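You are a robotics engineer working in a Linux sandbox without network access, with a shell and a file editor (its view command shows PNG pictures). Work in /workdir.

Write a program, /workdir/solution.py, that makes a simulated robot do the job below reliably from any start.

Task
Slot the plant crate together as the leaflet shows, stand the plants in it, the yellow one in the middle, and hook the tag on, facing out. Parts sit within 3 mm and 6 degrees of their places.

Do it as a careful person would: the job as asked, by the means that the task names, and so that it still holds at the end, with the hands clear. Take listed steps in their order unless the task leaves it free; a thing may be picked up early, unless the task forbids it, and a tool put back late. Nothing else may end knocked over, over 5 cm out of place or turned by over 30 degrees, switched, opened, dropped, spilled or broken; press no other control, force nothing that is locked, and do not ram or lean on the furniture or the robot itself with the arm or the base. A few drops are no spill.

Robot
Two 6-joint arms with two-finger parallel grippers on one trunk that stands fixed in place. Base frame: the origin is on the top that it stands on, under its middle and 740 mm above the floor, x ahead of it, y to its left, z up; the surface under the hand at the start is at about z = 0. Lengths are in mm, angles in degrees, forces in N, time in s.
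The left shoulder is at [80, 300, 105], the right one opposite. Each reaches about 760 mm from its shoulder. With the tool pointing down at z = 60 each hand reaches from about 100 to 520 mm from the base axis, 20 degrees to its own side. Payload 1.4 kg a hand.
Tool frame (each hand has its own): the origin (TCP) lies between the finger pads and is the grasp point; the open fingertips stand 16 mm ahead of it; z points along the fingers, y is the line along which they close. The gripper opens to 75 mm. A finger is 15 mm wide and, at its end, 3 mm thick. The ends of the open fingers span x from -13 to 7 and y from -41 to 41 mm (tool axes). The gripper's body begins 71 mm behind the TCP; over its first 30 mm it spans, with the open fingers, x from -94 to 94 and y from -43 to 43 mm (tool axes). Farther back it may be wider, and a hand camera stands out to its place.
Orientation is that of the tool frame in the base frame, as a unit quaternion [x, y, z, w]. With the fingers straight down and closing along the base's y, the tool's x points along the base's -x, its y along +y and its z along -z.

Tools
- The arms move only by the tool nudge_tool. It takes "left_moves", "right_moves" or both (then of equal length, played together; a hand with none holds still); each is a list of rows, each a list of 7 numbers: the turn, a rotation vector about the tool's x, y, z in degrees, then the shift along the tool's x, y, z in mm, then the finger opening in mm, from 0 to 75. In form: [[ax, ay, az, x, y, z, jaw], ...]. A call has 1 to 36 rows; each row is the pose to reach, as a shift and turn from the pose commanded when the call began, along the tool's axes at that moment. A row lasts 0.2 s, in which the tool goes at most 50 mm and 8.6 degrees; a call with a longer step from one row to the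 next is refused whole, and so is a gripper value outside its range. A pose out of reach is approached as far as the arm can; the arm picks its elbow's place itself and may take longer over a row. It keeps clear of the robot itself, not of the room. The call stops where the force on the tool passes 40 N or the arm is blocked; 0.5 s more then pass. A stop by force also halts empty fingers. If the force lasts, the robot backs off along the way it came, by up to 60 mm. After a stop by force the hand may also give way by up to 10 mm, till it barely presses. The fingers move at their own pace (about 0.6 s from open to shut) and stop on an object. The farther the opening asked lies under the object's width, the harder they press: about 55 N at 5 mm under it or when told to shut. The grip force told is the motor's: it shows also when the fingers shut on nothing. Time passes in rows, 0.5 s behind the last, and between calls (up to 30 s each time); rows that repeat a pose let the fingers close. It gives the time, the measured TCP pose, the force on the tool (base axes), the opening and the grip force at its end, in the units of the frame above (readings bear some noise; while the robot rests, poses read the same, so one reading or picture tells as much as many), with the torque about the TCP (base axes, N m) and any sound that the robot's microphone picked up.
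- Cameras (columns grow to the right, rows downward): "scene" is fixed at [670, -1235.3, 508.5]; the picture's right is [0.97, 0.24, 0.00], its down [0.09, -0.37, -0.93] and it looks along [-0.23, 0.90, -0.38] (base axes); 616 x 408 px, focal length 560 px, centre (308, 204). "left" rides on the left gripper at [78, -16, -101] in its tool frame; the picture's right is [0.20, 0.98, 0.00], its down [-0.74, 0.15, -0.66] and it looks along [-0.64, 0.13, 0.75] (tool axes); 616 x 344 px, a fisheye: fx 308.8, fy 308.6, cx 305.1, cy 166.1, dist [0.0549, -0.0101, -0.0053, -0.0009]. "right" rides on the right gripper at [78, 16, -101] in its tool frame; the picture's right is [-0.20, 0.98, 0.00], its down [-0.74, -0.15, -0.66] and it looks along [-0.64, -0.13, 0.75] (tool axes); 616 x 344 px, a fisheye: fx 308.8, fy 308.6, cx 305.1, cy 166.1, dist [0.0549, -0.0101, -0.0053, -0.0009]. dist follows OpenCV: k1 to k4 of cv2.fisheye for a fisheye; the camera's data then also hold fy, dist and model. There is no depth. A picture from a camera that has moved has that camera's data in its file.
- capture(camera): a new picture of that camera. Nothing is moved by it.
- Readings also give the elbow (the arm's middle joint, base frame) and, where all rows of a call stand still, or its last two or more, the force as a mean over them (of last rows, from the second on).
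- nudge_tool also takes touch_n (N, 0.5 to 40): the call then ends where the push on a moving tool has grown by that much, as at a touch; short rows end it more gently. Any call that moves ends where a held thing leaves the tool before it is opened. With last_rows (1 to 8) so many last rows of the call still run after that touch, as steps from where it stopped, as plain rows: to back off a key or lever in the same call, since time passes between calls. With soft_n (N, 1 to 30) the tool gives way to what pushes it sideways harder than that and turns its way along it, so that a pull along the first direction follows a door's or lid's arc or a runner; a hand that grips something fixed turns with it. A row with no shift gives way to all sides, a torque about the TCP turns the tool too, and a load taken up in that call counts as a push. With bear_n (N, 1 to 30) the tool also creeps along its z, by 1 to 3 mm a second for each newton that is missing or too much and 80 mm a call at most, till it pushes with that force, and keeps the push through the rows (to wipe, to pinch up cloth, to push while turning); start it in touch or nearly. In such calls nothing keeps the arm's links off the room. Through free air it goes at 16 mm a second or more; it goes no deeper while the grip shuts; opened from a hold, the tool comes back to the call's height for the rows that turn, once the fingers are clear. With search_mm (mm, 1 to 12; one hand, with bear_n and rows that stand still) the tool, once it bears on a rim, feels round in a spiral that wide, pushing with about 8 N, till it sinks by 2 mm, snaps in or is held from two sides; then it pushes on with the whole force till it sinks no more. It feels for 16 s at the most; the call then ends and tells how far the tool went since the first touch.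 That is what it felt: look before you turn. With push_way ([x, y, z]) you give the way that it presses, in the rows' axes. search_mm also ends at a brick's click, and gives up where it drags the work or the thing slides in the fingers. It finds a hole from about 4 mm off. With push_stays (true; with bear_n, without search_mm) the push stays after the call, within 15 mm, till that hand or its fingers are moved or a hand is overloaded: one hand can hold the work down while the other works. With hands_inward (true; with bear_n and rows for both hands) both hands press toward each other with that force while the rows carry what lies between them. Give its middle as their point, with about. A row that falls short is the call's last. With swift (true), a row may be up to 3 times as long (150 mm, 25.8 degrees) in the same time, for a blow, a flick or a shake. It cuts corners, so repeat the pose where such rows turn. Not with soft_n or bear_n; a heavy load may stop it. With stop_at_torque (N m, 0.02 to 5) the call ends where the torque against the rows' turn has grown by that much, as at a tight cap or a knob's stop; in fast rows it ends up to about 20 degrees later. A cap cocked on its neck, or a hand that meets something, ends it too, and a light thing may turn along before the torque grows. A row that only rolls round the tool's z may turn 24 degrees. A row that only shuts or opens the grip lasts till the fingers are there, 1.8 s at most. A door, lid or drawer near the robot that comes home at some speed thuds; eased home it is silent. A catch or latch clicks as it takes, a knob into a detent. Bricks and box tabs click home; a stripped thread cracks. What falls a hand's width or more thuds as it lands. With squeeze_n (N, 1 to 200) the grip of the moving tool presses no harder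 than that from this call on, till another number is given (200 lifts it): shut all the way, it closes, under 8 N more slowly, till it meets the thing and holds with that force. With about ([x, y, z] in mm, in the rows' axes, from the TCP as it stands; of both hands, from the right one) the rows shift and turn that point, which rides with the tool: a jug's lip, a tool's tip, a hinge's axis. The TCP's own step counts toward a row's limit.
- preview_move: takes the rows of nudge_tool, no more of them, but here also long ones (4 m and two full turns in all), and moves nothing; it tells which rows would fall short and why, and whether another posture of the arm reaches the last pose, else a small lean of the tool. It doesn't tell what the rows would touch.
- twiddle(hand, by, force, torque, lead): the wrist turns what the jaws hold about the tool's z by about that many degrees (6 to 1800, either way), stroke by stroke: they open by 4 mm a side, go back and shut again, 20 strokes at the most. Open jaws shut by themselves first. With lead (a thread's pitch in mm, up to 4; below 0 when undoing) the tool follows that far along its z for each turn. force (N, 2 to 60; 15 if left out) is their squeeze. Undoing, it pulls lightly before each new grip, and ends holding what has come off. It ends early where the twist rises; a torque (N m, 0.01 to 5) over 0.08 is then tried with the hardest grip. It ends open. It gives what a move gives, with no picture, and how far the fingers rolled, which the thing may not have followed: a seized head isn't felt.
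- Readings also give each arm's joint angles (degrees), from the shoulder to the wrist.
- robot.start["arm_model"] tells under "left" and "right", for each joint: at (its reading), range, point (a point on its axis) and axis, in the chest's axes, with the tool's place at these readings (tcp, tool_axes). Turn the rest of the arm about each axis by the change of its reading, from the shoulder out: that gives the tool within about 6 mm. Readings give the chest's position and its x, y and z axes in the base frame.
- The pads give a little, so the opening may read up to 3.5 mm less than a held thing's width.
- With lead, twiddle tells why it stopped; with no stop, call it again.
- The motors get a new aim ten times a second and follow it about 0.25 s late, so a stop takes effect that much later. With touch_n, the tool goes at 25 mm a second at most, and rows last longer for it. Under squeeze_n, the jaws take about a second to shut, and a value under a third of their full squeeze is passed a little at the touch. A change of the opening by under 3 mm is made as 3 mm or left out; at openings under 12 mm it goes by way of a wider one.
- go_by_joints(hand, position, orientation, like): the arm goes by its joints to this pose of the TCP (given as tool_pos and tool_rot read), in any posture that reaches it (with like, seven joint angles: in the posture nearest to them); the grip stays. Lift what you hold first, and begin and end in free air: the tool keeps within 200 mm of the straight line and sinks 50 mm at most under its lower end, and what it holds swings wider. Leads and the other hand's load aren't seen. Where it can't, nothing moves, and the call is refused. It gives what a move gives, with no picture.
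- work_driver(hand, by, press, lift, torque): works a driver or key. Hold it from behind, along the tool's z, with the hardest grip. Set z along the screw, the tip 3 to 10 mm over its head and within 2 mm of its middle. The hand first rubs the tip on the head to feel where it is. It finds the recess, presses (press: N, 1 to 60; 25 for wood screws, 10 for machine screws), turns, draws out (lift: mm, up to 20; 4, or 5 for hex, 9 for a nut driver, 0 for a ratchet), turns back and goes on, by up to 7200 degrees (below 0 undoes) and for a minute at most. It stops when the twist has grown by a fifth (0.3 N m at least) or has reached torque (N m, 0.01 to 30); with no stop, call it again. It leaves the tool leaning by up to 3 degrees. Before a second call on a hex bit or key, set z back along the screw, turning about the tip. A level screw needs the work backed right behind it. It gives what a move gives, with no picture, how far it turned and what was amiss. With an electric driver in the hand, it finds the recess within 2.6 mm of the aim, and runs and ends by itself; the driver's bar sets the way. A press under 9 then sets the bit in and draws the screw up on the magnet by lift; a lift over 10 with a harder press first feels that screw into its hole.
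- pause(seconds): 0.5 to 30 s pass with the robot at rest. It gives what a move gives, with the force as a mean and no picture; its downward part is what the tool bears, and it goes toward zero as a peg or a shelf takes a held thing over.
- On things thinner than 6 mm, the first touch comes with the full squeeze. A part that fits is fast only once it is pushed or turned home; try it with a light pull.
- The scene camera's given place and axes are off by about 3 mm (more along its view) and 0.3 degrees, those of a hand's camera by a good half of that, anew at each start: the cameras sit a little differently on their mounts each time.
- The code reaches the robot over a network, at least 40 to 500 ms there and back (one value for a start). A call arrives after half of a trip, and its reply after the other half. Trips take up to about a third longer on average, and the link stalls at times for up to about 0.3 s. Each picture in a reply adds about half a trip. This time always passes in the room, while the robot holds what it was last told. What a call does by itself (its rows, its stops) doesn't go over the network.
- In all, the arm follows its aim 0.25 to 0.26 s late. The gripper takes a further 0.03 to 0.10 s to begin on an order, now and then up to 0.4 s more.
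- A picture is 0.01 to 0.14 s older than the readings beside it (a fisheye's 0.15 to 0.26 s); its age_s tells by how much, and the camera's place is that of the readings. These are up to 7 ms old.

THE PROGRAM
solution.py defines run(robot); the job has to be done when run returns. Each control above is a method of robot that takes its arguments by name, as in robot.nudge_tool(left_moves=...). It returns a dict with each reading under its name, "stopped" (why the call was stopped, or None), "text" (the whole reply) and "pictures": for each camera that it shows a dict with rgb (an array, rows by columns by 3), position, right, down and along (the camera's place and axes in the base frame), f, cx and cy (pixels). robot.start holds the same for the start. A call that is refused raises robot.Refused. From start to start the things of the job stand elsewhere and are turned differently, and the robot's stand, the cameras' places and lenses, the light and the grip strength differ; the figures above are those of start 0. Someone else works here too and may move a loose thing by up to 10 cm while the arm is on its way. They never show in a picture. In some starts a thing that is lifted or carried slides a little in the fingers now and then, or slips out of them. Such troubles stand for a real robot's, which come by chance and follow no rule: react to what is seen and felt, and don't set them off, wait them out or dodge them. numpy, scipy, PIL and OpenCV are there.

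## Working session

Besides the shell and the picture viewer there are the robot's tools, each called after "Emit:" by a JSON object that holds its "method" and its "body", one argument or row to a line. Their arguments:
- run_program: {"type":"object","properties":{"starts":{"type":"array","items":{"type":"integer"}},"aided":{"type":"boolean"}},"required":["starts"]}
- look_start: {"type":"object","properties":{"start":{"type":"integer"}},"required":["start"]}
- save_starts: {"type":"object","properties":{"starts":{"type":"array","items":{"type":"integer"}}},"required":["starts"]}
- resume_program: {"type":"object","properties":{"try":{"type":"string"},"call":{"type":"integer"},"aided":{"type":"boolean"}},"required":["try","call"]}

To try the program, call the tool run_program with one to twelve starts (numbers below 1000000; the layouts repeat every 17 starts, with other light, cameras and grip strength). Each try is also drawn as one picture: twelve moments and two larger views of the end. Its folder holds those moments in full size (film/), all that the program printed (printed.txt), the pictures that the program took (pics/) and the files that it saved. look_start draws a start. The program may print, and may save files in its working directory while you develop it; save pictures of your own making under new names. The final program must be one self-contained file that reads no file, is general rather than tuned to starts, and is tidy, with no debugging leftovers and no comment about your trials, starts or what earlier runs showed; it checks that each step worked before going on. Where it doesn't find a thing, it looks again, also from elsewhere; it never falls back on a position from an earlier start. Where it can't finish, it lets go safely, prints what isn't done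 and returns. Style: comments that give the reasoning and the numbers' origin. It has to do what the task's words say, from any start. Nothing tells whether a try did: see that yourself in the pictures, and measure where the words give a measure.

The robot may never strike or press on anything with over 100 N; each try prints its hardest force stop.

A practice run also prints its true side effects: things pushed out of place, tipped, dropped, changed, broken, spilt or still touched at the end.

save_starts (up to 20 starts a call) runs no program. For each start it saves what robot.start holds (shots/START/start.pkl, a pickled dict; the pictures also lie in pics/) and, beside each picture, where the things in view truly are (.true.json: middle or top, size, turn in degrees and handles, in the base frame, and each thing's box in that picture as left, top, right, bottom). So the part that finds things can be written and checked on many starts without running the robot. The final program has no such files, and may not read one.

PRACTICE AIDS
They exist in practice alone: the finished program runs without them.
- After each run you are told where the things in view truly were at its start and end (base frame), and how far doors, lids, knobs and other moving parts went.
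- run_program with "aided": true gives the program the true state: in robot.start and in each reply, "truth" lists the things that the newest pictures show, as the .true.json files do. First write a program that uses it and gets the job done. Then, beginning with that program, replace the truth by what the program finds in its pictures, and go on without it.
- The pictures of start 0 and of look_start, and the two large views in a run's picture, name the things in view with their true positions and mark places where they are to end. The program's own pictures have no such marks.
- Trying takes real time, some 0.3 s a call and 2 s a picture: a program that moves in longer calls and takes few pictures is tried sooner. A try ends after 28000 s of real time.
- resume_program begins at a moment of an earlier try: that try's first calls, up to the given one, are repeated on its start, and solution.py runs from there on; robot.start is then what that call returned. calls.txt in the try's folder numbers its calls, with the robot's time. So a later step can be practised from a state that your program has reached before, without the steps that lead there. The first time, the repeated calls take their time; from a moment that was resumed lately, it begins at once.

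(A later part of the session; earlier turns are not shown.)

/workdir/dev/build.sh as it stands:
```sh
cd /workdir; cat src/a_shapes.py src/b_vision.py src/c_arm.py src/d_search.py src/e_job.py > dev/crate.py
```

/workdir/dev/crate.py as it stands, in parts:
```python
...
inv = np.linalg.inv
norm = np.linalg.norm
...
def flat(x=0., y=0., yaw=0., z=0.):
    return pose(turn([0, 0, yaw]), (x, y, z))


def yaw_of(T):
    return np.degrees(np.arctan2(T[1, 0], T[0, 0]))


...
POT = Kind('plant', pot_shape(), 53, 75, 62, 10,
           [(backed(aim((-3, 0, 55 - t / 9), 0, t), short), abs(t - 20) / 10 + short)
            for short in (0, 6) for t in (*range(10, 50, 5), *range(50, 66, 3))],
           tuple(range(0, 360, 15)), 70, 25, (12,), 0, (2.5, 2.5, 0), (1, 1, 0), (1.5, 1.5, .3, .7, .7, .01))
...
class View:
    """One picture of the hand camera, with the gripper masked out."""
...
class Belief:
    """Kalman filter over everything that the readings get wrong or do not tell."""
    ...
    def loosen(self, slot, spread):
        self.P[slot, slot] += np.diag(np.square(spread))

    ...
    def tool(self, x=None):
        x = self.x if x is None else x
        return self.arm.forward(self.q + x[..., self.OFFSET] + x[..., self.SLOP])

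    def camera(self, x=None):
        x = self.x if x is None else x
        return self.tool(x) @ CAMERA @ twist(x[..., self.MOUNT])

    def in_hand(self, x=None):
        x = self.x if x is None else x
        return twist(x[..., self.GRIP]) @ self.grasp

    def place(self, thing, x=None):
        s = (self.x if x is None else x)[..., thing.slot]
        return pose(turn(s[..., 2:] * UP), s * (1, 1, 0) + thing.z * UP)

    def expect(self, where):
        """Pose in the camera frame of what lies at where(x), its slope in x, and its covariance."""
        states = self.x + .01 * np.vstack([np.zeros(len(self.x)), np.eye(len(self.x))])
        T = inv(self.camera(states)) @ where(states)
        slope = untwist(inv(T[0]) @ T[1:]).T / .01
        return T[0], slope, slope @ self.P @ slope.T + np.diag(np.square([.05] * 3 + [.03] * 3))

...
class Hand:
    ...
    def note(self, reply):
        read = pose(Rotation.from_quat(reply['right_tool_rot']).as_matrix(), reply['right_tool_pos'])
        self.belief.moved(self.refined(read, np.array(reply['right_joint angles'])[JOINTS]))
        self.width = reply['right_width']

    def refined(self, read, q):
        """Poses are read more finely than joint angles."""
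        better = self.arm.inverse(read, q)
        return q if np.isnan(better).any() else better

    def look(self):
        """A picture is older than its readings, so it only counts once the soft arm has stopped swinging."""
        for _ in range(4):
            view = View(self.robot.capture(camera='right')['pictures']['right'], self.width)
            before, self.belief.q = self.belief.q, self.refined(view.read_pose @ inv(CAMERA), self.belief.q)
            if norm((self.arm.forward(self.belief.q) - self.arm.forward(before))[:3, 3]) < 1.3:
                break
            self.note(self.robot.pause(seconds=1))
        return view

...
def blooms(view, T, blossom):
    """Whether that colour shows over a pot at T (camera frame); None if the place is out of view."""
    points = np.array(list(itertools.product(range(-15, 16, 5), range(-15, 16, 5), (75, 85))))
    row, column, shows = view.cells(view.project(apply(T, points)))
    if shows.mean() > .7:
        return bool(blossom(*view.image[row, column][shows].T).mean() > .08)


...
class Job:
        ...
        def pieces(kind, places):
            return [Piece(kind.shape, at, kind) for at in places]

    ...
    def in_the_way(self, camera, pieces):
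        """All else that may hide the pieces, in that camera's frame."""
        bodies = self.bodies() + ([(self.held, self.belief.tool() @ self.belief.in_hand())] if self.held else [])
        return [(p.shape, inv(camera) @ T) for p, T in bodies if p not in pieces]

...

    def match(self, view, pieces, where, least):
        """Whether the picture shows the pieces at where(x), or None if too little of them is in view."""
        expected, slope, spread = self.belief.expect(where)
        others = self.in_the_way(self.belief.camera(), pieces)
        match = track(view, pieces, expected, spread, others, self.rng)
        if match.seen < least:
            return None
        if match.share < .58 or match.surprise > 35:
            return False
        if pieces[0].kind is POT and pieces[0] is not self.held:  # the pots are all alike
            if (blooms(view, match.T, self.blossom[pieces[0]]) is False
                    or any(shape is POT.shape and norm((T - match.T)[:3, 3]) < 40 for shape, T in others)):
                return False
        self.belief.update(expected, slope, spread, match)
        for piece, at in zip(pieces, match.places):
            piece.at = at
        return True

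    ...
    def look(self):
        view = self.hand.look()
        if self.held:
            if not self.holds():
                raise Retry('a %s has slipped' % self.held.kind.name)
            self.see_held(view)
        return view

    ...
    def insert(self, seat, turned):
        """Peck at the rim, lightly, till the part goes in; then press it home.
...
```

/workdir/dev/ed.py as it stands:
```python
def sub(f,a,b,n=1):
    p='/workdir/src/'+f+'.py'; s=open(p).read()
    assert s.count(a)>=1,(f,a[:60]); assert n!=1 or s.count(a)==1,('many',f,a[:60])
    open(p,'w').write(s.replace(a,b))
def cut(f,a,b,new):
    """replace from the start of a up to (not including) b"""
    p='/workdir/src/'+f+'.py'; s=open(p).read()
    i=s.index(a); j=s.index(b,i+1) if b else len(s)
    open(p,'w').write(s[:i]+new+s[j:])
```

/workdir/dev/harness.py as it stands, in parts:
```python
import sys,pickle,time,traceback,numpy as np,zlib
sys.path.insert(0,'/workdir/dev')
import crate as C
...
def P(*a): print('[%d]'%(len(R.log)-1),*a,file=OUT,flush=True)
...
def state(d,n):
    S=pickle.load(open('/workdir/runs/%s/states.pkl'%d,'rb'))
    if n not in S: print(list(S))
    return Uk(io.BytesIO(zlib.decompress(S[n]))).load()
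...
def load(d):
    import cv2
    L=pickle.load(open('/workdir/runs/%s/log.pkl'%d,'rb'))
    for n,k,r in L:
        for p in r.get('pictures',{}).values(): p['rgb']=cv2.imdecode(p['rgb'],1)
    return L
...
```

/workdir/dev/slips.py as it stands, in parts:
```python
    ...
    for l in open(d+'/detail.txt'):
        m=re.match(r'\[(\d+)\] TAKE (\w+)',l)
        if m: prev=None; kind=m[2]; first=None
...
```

```bash
cd /workdir; awk -F'[][]' '$2>=38 && $2<=75' runs/019_start10/detail.txt | grep -v lag | cut -c1-135; echo ...; awk -F'[][]' '$2>=436 && $2<=450' runs/019_start10/detail.txt | grep -v lag | cut -c1-135;  echo ...; awk -F'[][]' '$2>=596 && $2<=610' runs/019_start10/detail.txt | grep -v lag | cut -c1-135; python3 dev/ov.py 019_start10 o.png 1 2 48 57 441 602
```

```text
[38] locate timber board True [229.8 -71.8 -51.7] 0.0 off [ 0.  -0.3 -0.7 -1.4 -0.6  0.2]
[38] locate crate floor True [ 423.7 -321.   -48.1] 0.0 off [ 0.  -0.3 -0.7 -1.4 -0.6  0.2]
[38] locate plant board True [ 678.5 -495.3  -45.4] 0.0 off [ 0.  -0.3 -0.7 -1.4 -0.6  0.2]
[38] locate pink plant True [ 626.4 -457.3   -0. ] 8.0 off [ 0.  -0.3 -0.7 -1.4 -0.6  0.2]
[38] locate yellow plant True [ 719.3 -531.4    0. ] 8.0 off [ 0.  -0.3 -0.7 -1.4 -0.6  0.2]
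[38] locate other pink plant True [ 732.5 -424.6    0. ] 8.0 off [ 0.  -0.3 -0.7 -1.4 -0.6  0.2]
[38] TAKE post timber board [ -26. -110.] heading 180 tilt 15 t 31.6 cpu 47
[40]   see timber board n613 0.93 d1 [230.7 -70.5 -51.6] off [-0.  -0.5 -0.1 -2.  -0.2  0.2] 
[43]   see timber board n558 0.95 d0 [230.7 -70.5 -51.6] off [-0.  -0.5 -0.1 -2.  -0.2  0.2] 
[48]   held n59 0.83 d1 [-0.5  0.  -0.  -0.   1.1  0. ] mount [-0.4 -0.1  0.6] w 23.4 
[48]  miss [ 0.7 -0.6 -0.3  0.  -0.2  0.1] w 23.4
[51]   held n71 0.75 d0 [-0.4  0.  -0.  -0.   0.9  0. ] mount [-0.5 -0.1  0.7] w 23.4 
[51]   see crate floor n228 0.91 d2 [ 425.1 -321.3  -48.4] off [ 0.  -0.7 -0.3 -1.8 -0.9  0.5] 
[51] INSERT post [-112.   45.] turn 0
[53]   held n70 0.77 d0 [-0.4  0.  -0.1 -0.   0.9  0.1] mount [-0.5 -0.   0.8] w 23.4 
[53]   see crate floor n167 0.96 d0 [ 425.5 -321.1  -48.3] off [-0.  -0.5 -0.2 -1.9 -0.7  0.5] 
[53]  ERR [0.17, 3.17, -0.0, 82.17] F [1.6, 1.5, 2.0]
[55]   held n70 0.72 d0 [-0.4  0.  -0.  -0.1  1.   0.1] mount [-0.5 -0.   0.8] w 23.4 
[55]   see crate floor n164 0.91 d0 [ 426.1 -320.8  -48.3] off [-0.  -0.6 -0.2 -2.1 -0.9  0.4] 
[55]  ERR [0.95, 0.18, 0.18, 21.11] F [-0.5, -0.9, 0.9]
[57]   held n69 0.73 d0 [-0.4  0.  -0.1 -0.1  1.1  0.1] mount [-0.5  0.   1. ] w 23.4 
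[57]   see crate floor n162 0.88 d0 [ 426.2 -320.6  -48.3] off [-0.1 -0.6 -0.2 -2.1 -0.9  0.4] 
[57]  ERR [-0.05, 0.25, -0.03, 14.59] F [-0.2, -0.1, 0.8]
[59]   held n70 0.71 d0 [-0.5  0.  -0.1 -0.1  1.   0.1] mount [-0.5  0.1  1. ] w 23.4 
[59]   see crate floor n163 0.90 d0 [ 426.3 -320.5  -48.3] off [-0.1 -0.7 -0.1 -2.2 -1.   0.4] 
[59]  ERR [-0.75, 0.3, 0.01, 12.03] F [2.1, 0.4, 6.4]
[63]   held n69 0.73 d0 [-0.5  0.  -0.1 -0.1  0.9  0.1] mount [-0.5  0.1  1.1] w 23.4 
[63]   see crate floor n150 0.86 d0 [ 426.4 -320.6  -48.3] off [-0.1 -0.7 -0.1 -2.2 -1.   0.4] 
[63]  ERR [-0.7, -0.16, -0.3, 14.03] F [1.0, 0.5, 0.0]
[65]   held n61 0.77 d0 [-0.5  0.  -0.2 -0.1  0.9  0.1] mount [-0.5  0.1  1.1] w 23.4 
[65]   see crate floor n141 0.89 d0 [ 426.4 -320.6  -48.3] off [-0.1 -0.7 -0.1 -2.2 -1.   0.4] 
[65]  ERR [-0.67, -0.06, -0.28, 12.05] F [4.1, 1.5, 7.6]
[67]   held n70 0.73 d0 [-0.4  0.  -0.2 -0.1  1.   0.1] mount [-0.5  0.1  1.1] w 23.4 
[67]   see crate floor n163 0.89 d0 [ 426.4 -320.5  -48.3] off [-0.1 -0.7 -0.1 -2.2 -1.   0.4] 
[67]  ERR [0.11, -0.12, 0.02, 14.58] F [-0.1, -0.3, 0.6]
[69]   held n63 0.78 d0 [-0.4  0.  -0.2 -0.1  0.9  0.2] mount [-0.5  0.1  1.1] w 23.4 
[69]   see crate floor n162 0.91 d0 [ 426.5 -320.5  -48.3] off [-0.1 -0.7 -0.2 -2.2 -1.   0.4] 
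[69]  ERR [-0.53, 0.26, 0.02, 12.05] F [0.1, 0.6, 6.2]
[71]   held n71 0.75 d0 [-0.4  0.  -0.2 -0.1  1.1  0.2] mount [-0.5  0.1  1.1] w 23.1 
[71]   see crate floor n163 0.90 d0 [ 426.5 -320.2  -48.3] off [-0.1 -0.7 -0.2 -2.2 -1.   0.4] 
[71]  ERR [0.32, -0.43, -0.14, 14.35] F [-0.1, -0.1, 1.8]
[73]   held n75 0.79 d0 [-0.4  0.  -0.2 -0.1  1.2  0.2] mount [-0.5  0.1  1.1] w 23.1 
[73]   see crate floor n165 0.88 d0 [ 426.5 -320.1  -48.3] off [-0.1 -0.7 -0.2 -2.2 -1.   0.4] 
[73]  ERR [0.91, 0.31, -0.16, 12.19] F [3.8, 1.1, 6.3]
[75]   held n73 0.78 d0 [-0.3  0.  -0.3 -0.1  1.2  0.2] mount [-0.5  0.1  1.1] w 23.1 
[75]   see crate floor n166 0.89 d1 [ 426.7 -320.4  -48.4] off [-0.1 -0.7 -0.1 -2.2 -1.1  0.5] 
[75]  ERR [0.73, -0.52, -0.03, 14.26] F [0.5, -0.2, 0.3]
...
[437]   held n77 0.73 d1 [ 1.8  0.1  2.9 -0.1 -3.2  0.9] mount [-0.6  0.2  1.1] w 23.1 
[437]   see crate floor n226 0.92 d0 [ 427.8 -320.2  -48.3] off [-0.1 -0.4 -0.4 -2.  -1.   0.4] 
[437] INSERT post [-112.   45.] turn 0
[439]   held n76 0.73 d0 [ 1.6  0.1  3.3 -0.1 -3.2  0.9] mount [-0.6  0.3  1.2] w 23.1 
[439]   see crate floor n174 0.96 d0 [ 427.8 -320.1  -48.3] off [-0.1 -0.4 -0.4 -2.  -0.8  0.3] 
[439]  ERR [-2.14, 6.17, 0.09, 83.68] F [-5.4, -2.0, -3.9]
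[441]   held n71 0.84 d13 [ 3.7  0.1 21.5 -0.1 -3.9  0.9] mount [-0.6  0.3  1.2] w 23.1 
[441]   see crate floor n192 0.92 d1 [ 427.9 -320.2  -48.2] off [-0.1 -0.4 -0.5 -2.1 -0.9  0.4] 
[441]  ERR [-0.43, 2.11, -0.0, 13.12] F [0.7, -0.9, 8.6]
[443]   held n71 0.83 d0 [ 3.6  0.1 21.8 -0.1 -3.8  0.9] mount [-0.6  0.3  1.2] w 23.1 
[443]   see crate floor n196 0.92 d0 [ 427.8 -320.2  -48.2] off [-0.1 -0.4 -0.5 -2.1 -0.9  0.4] 
[443]  ERR [-0.12, -0.1, 0.14, 12.91] F [1.5, -0.5, 8.4]
[445]   held n71 0.83 d0 [ 3.6  0.1 21.9 -0.1 -3.8  0.9] mount [-0.6  0.3  1.2] w 23.1 
[445]   see crate floor n196 0.92 d0 [ 427.8 -320.1  -48.2] off [-0.1 -0.4 -0.5 -2.1 -0.9  0.4] 
[445]  ERR [-0.26, 0.01, 0.14, 12.68] F [2.3, 0.3, 13.6]
[447]   held n71 0.84 d0 [ 3.5  0.  21.9 -0.1 -3.7  0.9] mount [-0.7  0.3  1.2] w 23.1 
[447]   see crate floor n195 0.91 d0 [ 427.7 -320.   -48.2] off [-0.1 -0.4 -0.5 -2.1 -1.   0.3] 
[447]  ERR [-0.69, 0.75, -0.25, 12.89] F [3.3, 1.0, 7.8]
[449]   held n71 0.84 d0 [ 3.5  0.  22.  -0.2 -3.6  0.9] mount [-0.7  0.3  1.2] w 23.1 
[449]   see crate floor n184 0.90 d0 [ 427.7 -320.   -48.2] off [-0.1 -0.4 -0.5 -2.1 -1.   0.3] 
[449]  ERR [-0.6, -0.01, -0.27, 12.84] F [4.7, 1.5, 8.8]
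...
[596]   held n65 0.90 d0 [ 2.8 -0.2 22.8 -0.4 -2.9  0.1] mount [-0.7  0.4  1.2] w 23.1 
[596]   see crate floor n175 0.88 d0 [ 428.3 -319.9  -48.2] off [-0.1 -0.3 -0.5 -2.2 -1.1  0.3] 
[596]  ERR [-0.99, 0.64, -0.07, 13.59] F [0.7, -0.4, 1.6]
[598]   held n66 0.89 d0 [ 2.8 -0.2 22.8 -0.4 -3.   0.1] mount [-0.7  0.4  1.1] w 23.1 
[598]   see crate floor n177 0.90 d0 [ 428.2 -319.9  -48.2] off [-0.1 -0.3 -0.5 -2.1 -1.1  0.3] 
[598]  ERR [-1.79, 0.03, 0.09, 15.63] F [0.0, -0.5, 0.5]
[600]   held n67 0.88 d0 [ 2.8 -0.2 22.8 -0.4 -3.   0.1] mount [-0.7  0.4  1.1] w 23.1 
[600]   see crate floor n167 0.90 d0 [ 428.2 -319.9  -48.2] off [-0.1 -0.4 -0.5 -2.1 -1.1  0.3] 
[600]  ERR [-1.81, 0.06, 0.09, 11.88] F [3.6, 0.6, 6.6]
[602]   held n68 0.90 d0 [ 2.7 -0.2 22.9 -0.4 -3.1  0.1] mount [-0.7  0.4  1.1] w 23.1 
[602]   see crate floor n192 0.89 d0 [ 428.2 -319.7  -48.2] off [-0.1 -0.4 -0.5 -2.1 -1.1  0.3] 
[602]  ERR [0.49, -0.03, 0.03, 13.65] F [1.1, 0.2, 0.2]
[604]   held n71 0.84 d0 [ 2.7 -0.2 22.9 -0.4 -3.   0.1] mount [-0.7  0.4  1.1] w 23.1 
[604]   see crate floor n164 0.89 d0 [ 428.2 -320.   -48.2] off [-0.1 -0.3 -0.5 -2.1 -1.1  0.3] 
[604]  ERR [-0.68, -1.38, 0.12, 6.96] F [0.3, -0.1, -0.1]
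[606]   held n65 0.89 d0 [ 2.7 -0.2 23.  -0.4 -3.   0. ] mount [-0.7  0.4  1.1] w 23.1 
[606]   see crate floor n168 0.90 d0 [ 428.2 -319.9  -48.2] off [-0.1 -0.3 -0.5 -2.2 -1.1  0.3] 
[606]  ERR [-0.37, -1.36, 0.15, 1.15] F [4.0, -0.3, 5.4]
[606] HOME
[610]   see crate floor n406 0.94 d0 [ 427.9 -320.1  -48.1] off [-0.1 -0.3 -0.5 -2.1 -1.   0.2] 
[610]   refit post n86 0.92 d0 [-111.8   44.9   19.8    0.     0.5  -89.6] 
[610] TAKE post timber board [  78. -110.] heading 0 tilt 5 t 1062.3 cpu 189
```

View /workdir/v/o.png

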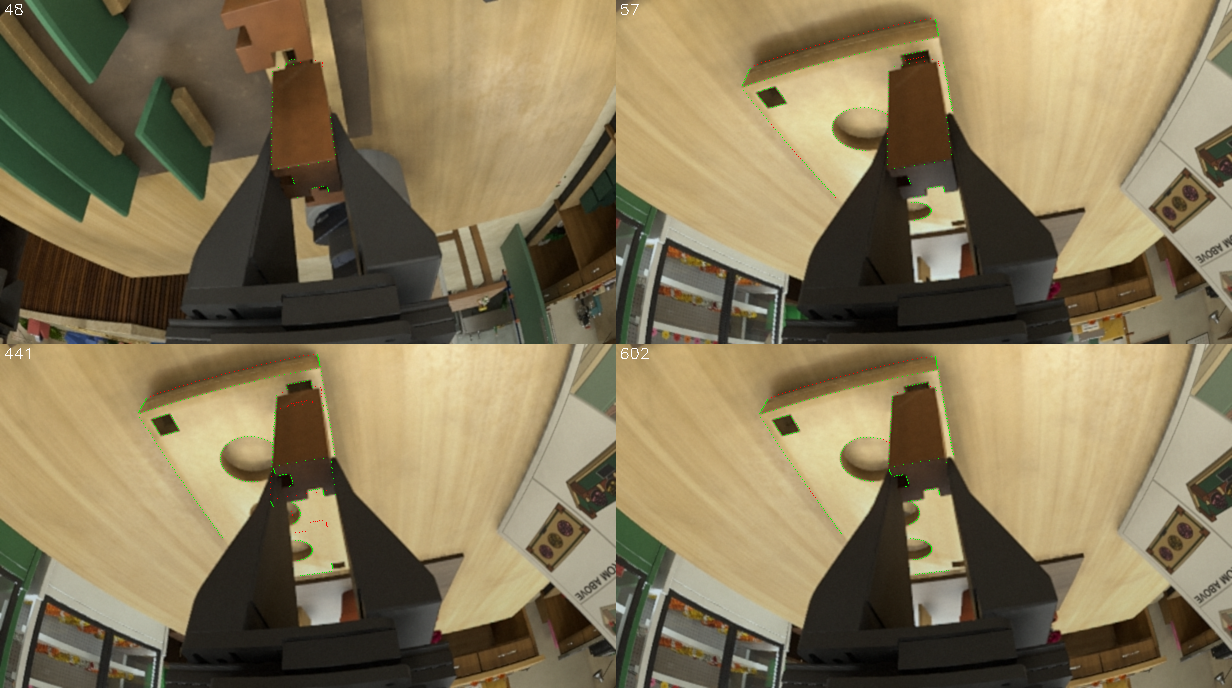

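```bash
cd /workdir; cat dev/ov.py; python3 dev/ov.py 019_start10 o.png 4 2 crop=215,15,365,205 both 57; awk -F'[][]' '$2>=55 && $2<=606' runs/019_start10/detail.txt | grep ERR | awk -F'[][]' '{print $4}' | awk -F, '$4<12.95{printf "(%.1f %.1f) ",$1,$2}'
```

```text
# python3 dev/ov.py RUN out.png scale cols [crop=x0,y0,x1,y1] [raw] calls...
import sys,pickle,cv2,numpy as np,os
d,out,scale,cols=sys.argv[1],sys.argv[2],float(sys.argv[3]),int(sys.argv[4])
rest=sys.argv[5:]; crop=(0,0,616,344); raw='raw' in rest; both='both' in rest; gain=1
for a in rest:
    if a.startswith('crop='): crop=tuple(map(int,a[5:].split(',')))
    if a.startswith('gain='): gain=float(a[5:])
calls=[int(a) for a in rest if a.isdigit()]
L=pickle.load(open('/workdir/runs/%s/log.pkl'%d,'rb'))
f='/workdir/runs/%s/ov.pkl'%d
OV=pickle.load(open(f,'rb')) if os.path.exists(f) else []
ims=[]
for c in calls:
  while L[c][0]!='capture': c+=1
  for mode in ((0,1) if both else (0,) if raw else (1,)):
    p=list(L[c][2]['pictures'].values())[0]
    im=cv2.imdecode(p['rgb'],1)[:,:,::-1][crop[1]:crop[3],crop[0]:crop[2]]
    im=(255*(im/255.)**(1/gain)).astype(np.uint8)
    im=np.ascontiguousarray(cv2.resize(im,None,fx=scale,fy=scale,interpolation=cv2.INTER_CUBIC))
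    if mode:
      for n,px,found,share in OV:
        if n==c:
            for (x,y),ok in zip((px-crop[:2]+.5)*scale-.5,found): cv2.circle(im,(int(round(x)),int(round(y))),1 if scale>2.5 else 0,(0,255,0) if ok else (0,0,255),-1)
    cv2.putText(im,str(c),(3,14),0,.5,(255,255,255),1)
    ims.append(im)
while len(ims)%cols: ims.append(0*ims[0])
cv2.imwrite('/workdir/v/'+out,np.vstack([np.hstack(ims[i:i+cols]) for i in range(0,len(ims),cols)]))
(-0.8 0.3) (-0.7 -0.1) (-0.5 0.3) (0.9 0.3) (0.6 -0.2) (-1.4 0.8) (0.7 0.4) (-1.2 -0.0) (0.4 -0.0) (-0.0 0.2) (-1.6 0.2) (0.6 0.2) (-1.4 0.7) (1.6 0.2) (-1.0 -0.3) (1.3 -0.1) (1.3 -0.1) (-1.0 0.8) (-2.1 0.4) (0.7 0.0) (-1.2 -0.5) (1.0 0.5) (-0.7 0.6) (-1.1 0.7) (-0.4 0.4) (-1.0 -0.3) (-1.0 0.2) (0.9 0.3) (-1.4 0.7) (0.4 0.3) (1.4 -0.1) (-1.3 0.1) (0.4 0.5) (1.5 0.2) (-1.2 0.2) (-1.8 0.0) (1.3 -0.6) (-1.4 0.1) (-0.7 0.8) (0.5 -0.3) (-1.1 0.8) (-0.2 -0.3) (0.3 0.0) (0.2 0.2) (-0.8 0.3) (-0.8 0.4) (0.9 -0.2) (-1.5 0.5) (0.8 0.2) (-1.4 -0.3) (0.8 -0.1) (-1.8 0.3) (-0.9 0.2) (0.8 -0.3) (1.0 0.1) (0.0 0.7) (-1.4 0.8) (1.1 -0.2) (-1.1 0.8) (1.6 -0.6) (0.9 -0.1) (1.5 0.5) (-1.8 -0.3) (-0.3 0.3) (-0.8 0.1) (0.3 0.6) (-0.3 0.1) (0.4 0.2) (-1.1 -0.5) (2.0 0.4) (0.5 0.5) (-0.9 0.0) (-0.3 0.3) (-1.9 0.5) (0.5 0.1) (-0.6 -0.3) (0.6 -0.0) (-1.9 -0.2) (1.3 -0.5) (-1.2 0.6) (-0.1 -0.1) (-0.3 0.0) (-0.7 0.8) (-0.6 -0.0) (-0.8 0.0) (0.2 -0.2) (0.1 -0.1) (0.9 -0.2) (0.7 0.0) (-0.9 -0.2) (-1.0 -0.1) (1.2 -0.3) (1.0 -0.4) (0.6 0.4) (0.5 0.4) (-1.0 0.2) (-1.1 0.2) (0.6 0.4) (0.5 0.6) (-1.0 -0.4) (-1.1 -0.3) (1.6 -0.1) (1.6 -0.1) (0.2 -0.4) (0.1 -0.2) (-0.5 0.1) (-0.5 0.2) (2.0 -0.0) (1.3 -0.0) (1.3 -0.0) (-1.6 1.0) (-1.8 0.7) (-0.8 -0.1) (-0.9 -0.0) (0.3 0.6) (0.3 0.7) (-0.5 -0.5) (1.5 0.5) (-1.7 -0.1) (-1.7 -0.0) (-0.2 0.3) (0.1 0.1) (0.1 -0.6) (0.5 0.1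) (-0.7 0.2) (1.2 -1.1) (0.3 0.3) (-1.0 -0.2) (1.2 -0.5) (0.0 -0.1) (1.6 -0.0) (-1.8 0.1) (-0.7 -1.4) (-0.4 -1.4) 
```

View /workdir/v/o.png

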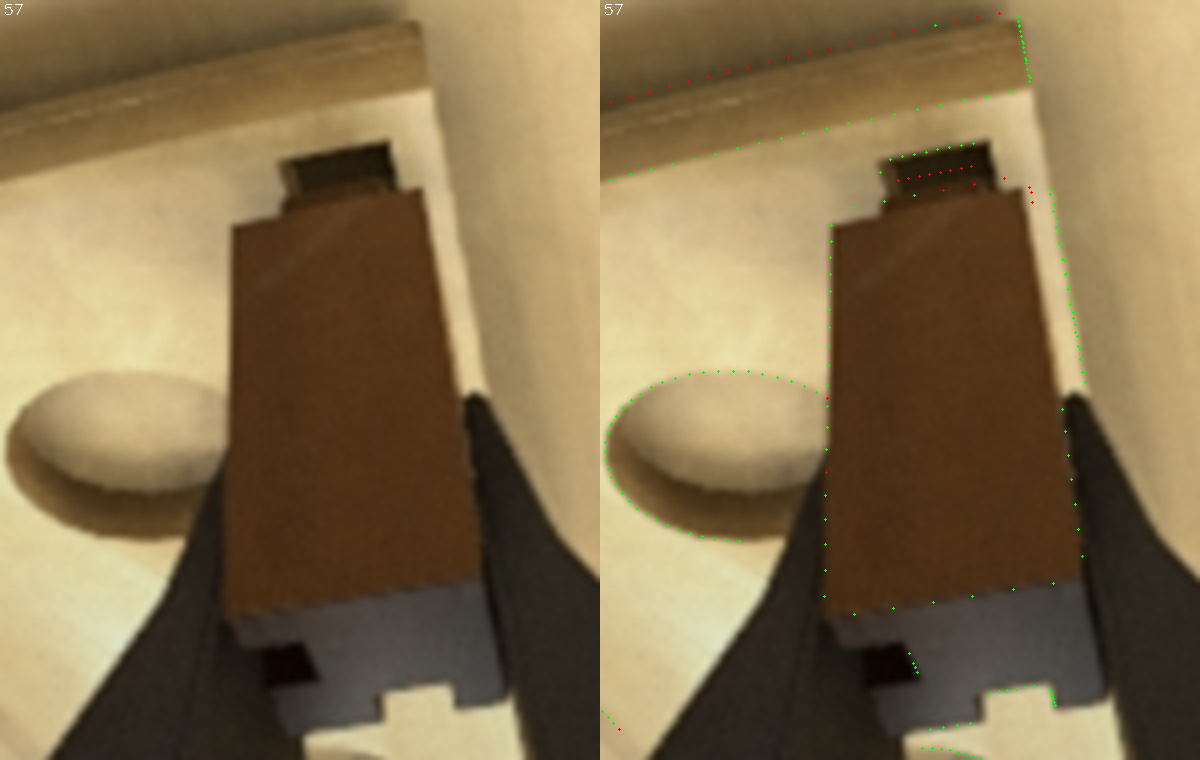

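```bash
cd /workdir; cp dev/crate.py dev/crate_019.py; cat > /tmp/e3.py <<'E'
import sys; sys.path.insert(0,'/workdir/dev')
from ed import *
cut('e_job',"""    def match(self, view, pieces, where, least):""","""    def look(self):""","""    def match(self, view, pieces, where, least, doubts):
        \"\"\"Whether the picture shows the pieces at where(x), or None if too little of them is in view.

        Each of the doubts lets more of the state give way.  They are tried in turn till the
        outline fits well, and a bolder one has to fit clearly better to be believed.
        \"\"\"
        belief, best = self.belief, None
        others = self.in_the_way(belief.camera(), pieces)
        for rank, doubt in enumerate(doubts):
            for slot, spread in doubt:
                belief.loosen(slot, spread)
            prior = belief.expect(where)
            match = track(view, pieces, prior[0], prior[2], others, self.rng)
            if match.seen < least and not rank:
                return None
            score = match.share - .07 * rank
            if match.seen >= least and self.credible(view, match, pieces[0], others) and (not best or score > best[0]):
                best = score, belief.P.copy(), prior, match
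            if best and best[0] > .8 - .07 * rank:
                break
        if best:
            _, belief.P, prior, match = best
            belief.update(*prior, match)
            for piece, at in zip(pieces, match.places):
                piece.at = at
        return bool(best)

    def credible(self, view, match, piece, others):
        if piece.kind is POT and piece is not self.held:  # the pots are all alike
            if (blooms(view, match.T, self.blossom[piece]) is False
                    or any(shape is POT.shape and norm((T - match.T)[:3, 3]) < 40 for shape, T in others)):
                return False
        return match.share > .58 and match.surprise < 35

    def see(self, view, thing, least=None):
        \"\"\"A loose thing creeps when it is touched; at second thought, it or the arm's errors have jumped.\"\"\"
        doubts = [[(thing.slot, (.5, .5, .15))], [(thing.slot, (4, 4, 1.2)), (Belief.OFFSET, (0, *5 * [.4]))]]
        return self.match(view, thing.pieces, lambda x: self.belief.place(thing, x), least or thing.ample, doubts)

    def see_held(self, view):
        \"\"\"The pads fix a flat part sideways, but between them it can slide and swing.\"\"\"
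        rock = .5 if self.held.kind is POT else .03
        doubts = [[(Belief.GRIP, spread)] for spread in (
            (.5, rock / 2, .5, rock, .5, rock), (3, .1, 3, .7, 4, .5), (6, .1, 9, .7, 15, .5))]
        return self.match(view, [self.held], lambda x: self.belief.tool(x) @ self.belief.in_hand(x), 25, doubts)

""")
E
python3 /tmp/e3.py; sh dev/build.sh
cat > dev/reper.py <<'E'
# open-loop re-perception of logged insertions: python3 dev/reper.py MODULE runs...
import sys,importlib,pickle,re,io,zlib,time; sys.path.insert(0,'/workdir/dev')
import numpy as np, cv2
cv2.setNumThreads(1)
C=importlib.import_module(sys.argv[1]); sys.modules['crate']=C
import harness as H
np.set_printoptions(precision=1,suppress=True,linewidth=200,sign=' ')
_t=C.track; sh=[]
def track(*a):
    m=_t(*a); sh.append(m); return m
C.track=track
up=C.Belief.update; used=[]
def update(s,e,sl,sp,m): used.append(m); up(s,e,sl,sp,m)
C.Belief.update=update
for d in sys.argv[2:]:
    d=d.split('/')[-1]
    L=H.load(d); S=pickle.load(open('/workdir/runs/%s/states.pkl'%d,'rb')); H.R=None
    txt=open('/workdir/runs/%s/detail.txt'%d).read()
    ins=[(int(m[1]),m[2],np.array(m[3].split(),float),float(m[4])) for m in re.finditer(r'\[(\d+)\] INSERT ([a-z ]+) \[([^\]]*)\] turn (\S+)',txt)]
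    homes=[int(m[1]) for m in re.finditer(r'\[(\d+)\] HOME',txt)]
    takes=[int(m[1]) for m in re.finditer(r'\[(\d+)\] TAKE',txt)]
    for home in homes:
        t0=max(t for t in takes if t<home); n,kind,xy,yaw=[i for i in ins if i[0]<home][-1]
        s0=min(k for k in S if k!='end' and k>t0+3); J=H.state(d,s0)
        if not J.held: continue
        seat=[s for s in J.seats if s.kind.name==kind and np.abs(s.at[:2,3]-xy).max()<1][0]; b=J.belief; foot=C.flat(z=seat.kind.foot)
        shares=[]; errs=[]; c0=time.process_time()
        for i in range(s0+1,min(home,s0+40)+1):
            nme,k,r=L[i]
            if nme!='capture': J.hand.note(r); continue
            v=C.View(r['pictures']['right'],J.hand.width); b.q=J.hand.refined(v.read_pose@C.inv(C.CAMERA),b.q)
            used.clear(); ok=J.see_held(v); shares.append(used[-1].share if ok else -1 if ok is False else np.nan)
            J.see(v,J.floor,25)
            E=C.inv(b.place(J.floor)@seat.home()@C.flat(yaw=yaw)@foot)@b.tool()@b.in_hand()@foot
            errs.append([E[0,3],E[1,3],C.yaw_of(E),E[2,3]])
        errs=np.array(errs); inside=errs[errs[:,3]<seat.kind.rims[-1]-3]
        print(d,home,kind.replace(' ','_'),'looks',len(errs),'share %.2f'%np.nanmean(shares),'first_in',*(np.round(inside[0],2) if len(inside) else [np.nan]*4),'grip',b.x[18:24],'cpu %.1f'%(time.process_time()-c0),flush=True)
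E
(python3 dev/reper.py crate_019 runs/019_start10 runs/017_start1[1248] > /tmp/old.txt & python3 dev/reper.py crate runs/019_start10 runs/017_start1[1248] > /tmp/new.txt; wait); paste -d'\n' /tmp/old.txt /tmp/new.txt | head -8
```

```text
019_start10 606 post looks 19 share 0.76 first_in nan nan nan nan grip [-0.3  0.1 -0.3 -0.2  1.1  0.3] cpu 8.7
019_start10 606 post looks 19 share 0.90 first_in nan nan nan nan grip [-1.  -0.   0.3  0.3 -0.6 -0. ] cpu 3.7
019_start10 635 post looks 7 share 0.89 first_in 0.17 -0.13 0.04 4.67 grip [ 0.9 -0.2  0.8 -0.3  0.3  0.3] cpu 1.1
019_start10 635 post looks 7 share 0.89 first_in 0.17 -0.12 0.04 4.68 grip [ 0.9 -0.1  0.7 -0.3  0.3  0.3] cpu 1.1
019_start10 664 post looks 7 share 0.90 first_in -0.39 -0.51 -0.09 4.66 grip [ 0.7 -0.1  1.9  0.1 -1.  -0.1] cpu 1.7
019_start10 664 post looks 7 share 0.90 first_in -0.38 -0.5 -0.09 4.65 grip [ 0.7 -0.1  1.9  0.1 -1.  -0.1] cpu 1.7
019_start10 695 post looks 8 share 0.89 first_in -0.08 0.12 0.05 5.0 grip [-0.3 -0.1  1.7 -0.2  0.4  0. ] cpu 2.0
019_start10 695 post looks 8 share 0.90 first_in -0.1 0.13 0.04 5.01 grip [-0.3 -0.1  1.7 -0.1  0.4  0.1] cpu 2.0
```

```bash
cd /workdir; cat > dev/cmp.py <<'E'
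import sys,numpy as np,collections
def rd(f):
    D={}
    for l in open(f):
        w=l.split(); D[w[0],w[1]]=(w[2],int(w[4]),float(w[6]),np.array(w[8:12],float),l[l.index('grip'):].strip())
    return D
A,B=rd(sys.argv[1]),rd(sys.argv[2])
for kind in('post','long_slat','end_slat','plant','tag'):
    K=[k for k in A if k in B and A[k][0]==kind]
    for name,D in('old',A),('new',B):
        e=np.array([D[k][3] for k in K]); print(kind,name,len(K),'looks %.1f'%np.mean([D[k][1] for k in K]),'share %.2f min %.2f'%(np.nanmean([D[k][2] for k in K]),np.nanmin([D[k][2] for k in K])),'rms',np.sqrt(np.nanmean(e[:,:3]**2,0)).round(2),'max',np.nanmax(abs(e[:,:3]),0).round(2))
for k in A:
    if k in B and (np.nanmax(np.r_[abs(A[k][3]-B[k][3]),0])>.5 or abs(A[k][2]-B[k][2])>.04): print(k,A[k][:4],'\n     ',B[k][2:4],B[k][4])
E
python3 dev/cmp.py /tmp/old.txt /tmp/new.txt
```

```text
post old 20 looks 7.8 share 0.88 min 0.76 rms [0.43 0.36 0.16] max [0.82 0.75 0.28]
post new 20 looks 7.8 share 0.89 min 0.85 rms [0.43 0.36 0.16] max [0.82 0.76 0.28]
long_slat old 10 looks 7.4 share 0.90 min 0.83 rms [0.41 0.47 0.13] max [0.72 0.83 0.2 ]
long_slat new 10 looks 7.4 share 0.90 min 0.83 rms [0.42 0.47 0.13] max [0.76 0.85 0.2 ]
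end_slat old 10 looks 8.0 share 0.81 min 0.64 rms [0.36 0.38 0.14] max [0.99 0.76 0.23]
end_slat new 10 looks 8.0 share 0.81 min 0.65 rms [0.48 0.37 0.17] max [1.42 0.76 0.29]
plant old 15 looks 6.0 share 0.83 min 0.72 rms [0.82 0.81 0.15] max [1.78 1.86 0.3 ]
plant new 15 looks 6.0 share 0.84 min 0.72 rms [0.86 0.81 0.16] max [1.76 1.84 0.32]
tag old 5 looks 8.2 share 0.78 min 0.71 rms [0.91 0.53 0.14] max [1.97 1.   0.19]
tag new 5 looks 8.2 share 0.80 min 0.78 rms [1.15 0.51 0.22] max [1.78 0.98 0.3 ]
('019_start10', '606') ('post', 19, 0.76, array([nan, nan, nan, nan])) 
      (0.9, array([nan, nan, nan, nan])) grip [-1.  -0.   0.3  0.3 -0.6 -0. ] cpu 3.7
('019_start10', '833') ('end_slat', 13, 0.77, array([-9.900e-01,  3.500e-01,  3.000e-02,  5.252e+01])) 
      (0.84, array([ 1.42,  0.07,  0.29, 50.91])) grip [ 0.2 -0.1  4.5 -0.1 -2.  -0.1] cpu 9.1
('017_start11', '405') ('tag', 7, 0.71, array([ 0.39, -0.19,  0.08,  7.37])) 
      (0.78, array([ 1.78, -0.27, -0.3 ,  6.58])) grip [ 1.3 -0.   5.3  0.2 -0.5  0.4] cpu 10.7
('017_start12', '321') ('plant', 6, 0.76, array([-0.5 ,  0.64, -0.17,  6.18])) 
      (0.83, array([-1.35,  0.82, -0.01,  5.66])) grip [-0.  -0.4  1.3 -0.2  1.3  0.4] cpu 3.4
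('017_start12', '387') ('tag', 8, 0.82, array([0.03, 0.21, 0.12, 7.29])) 
      (0.82, array([0.72, 0.06, 0.25, 6.66])) grip [ 0.7 -0.  -2.1 -0.   0.7  0.2] cpu 7.7
('017_start14', '306') ('plant', 6, 0.84, array([ 0.83,  0.28, -0.13,  6.6 ])) 
      (0.86, array([ 0.52,  0.15, -0.21,  6.01])) grip [-3.  -0.3 -0.8 -0.2  0.6  0.2] cpu 6.0
('017_start18', '424') ('tag', 12, 0.74, array([-1.97, -1.  ,  0.19,  6.74])) 
      (0.79, array([-1.55, -0.98,  0.22,  7.67])) grip [-2.3 -0.  -2.5 -0.  -0.5 -0.1] cpu 18.2
```

```bash
cd /workdir; ls; cat solution.py; wc -l src/*.py dev/crate.py; cat dev/build.sh; ls runs | tail -20
```

```text
dev
pics
runs
shots
solution.py
src
start0
v
import sys; sys.path.insert(0,'/workdir/dev')
from harness import run
   361 src/a_shapes.py
   249 src/b_vision.py
   359 src/c_arm.py
   125 src/d_search.py
   655 src/e_job.py
  1749 dev/crate.py
  3498 total
cd /workdir; cat src/a_shapes.py src/b_vision.py src/c_arm.py src/d_search.py src/e_job.py > dev/crate.py
017_start14
017_start16
017_start17
017_start18
017_start19
017_start24
017_start26
018_start10
018_start16
018_start20
018_start21
018_start22
018_start23
018_start25
018_start27
018_start30
018_start32
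018_start35
018_start36
019_start10
```

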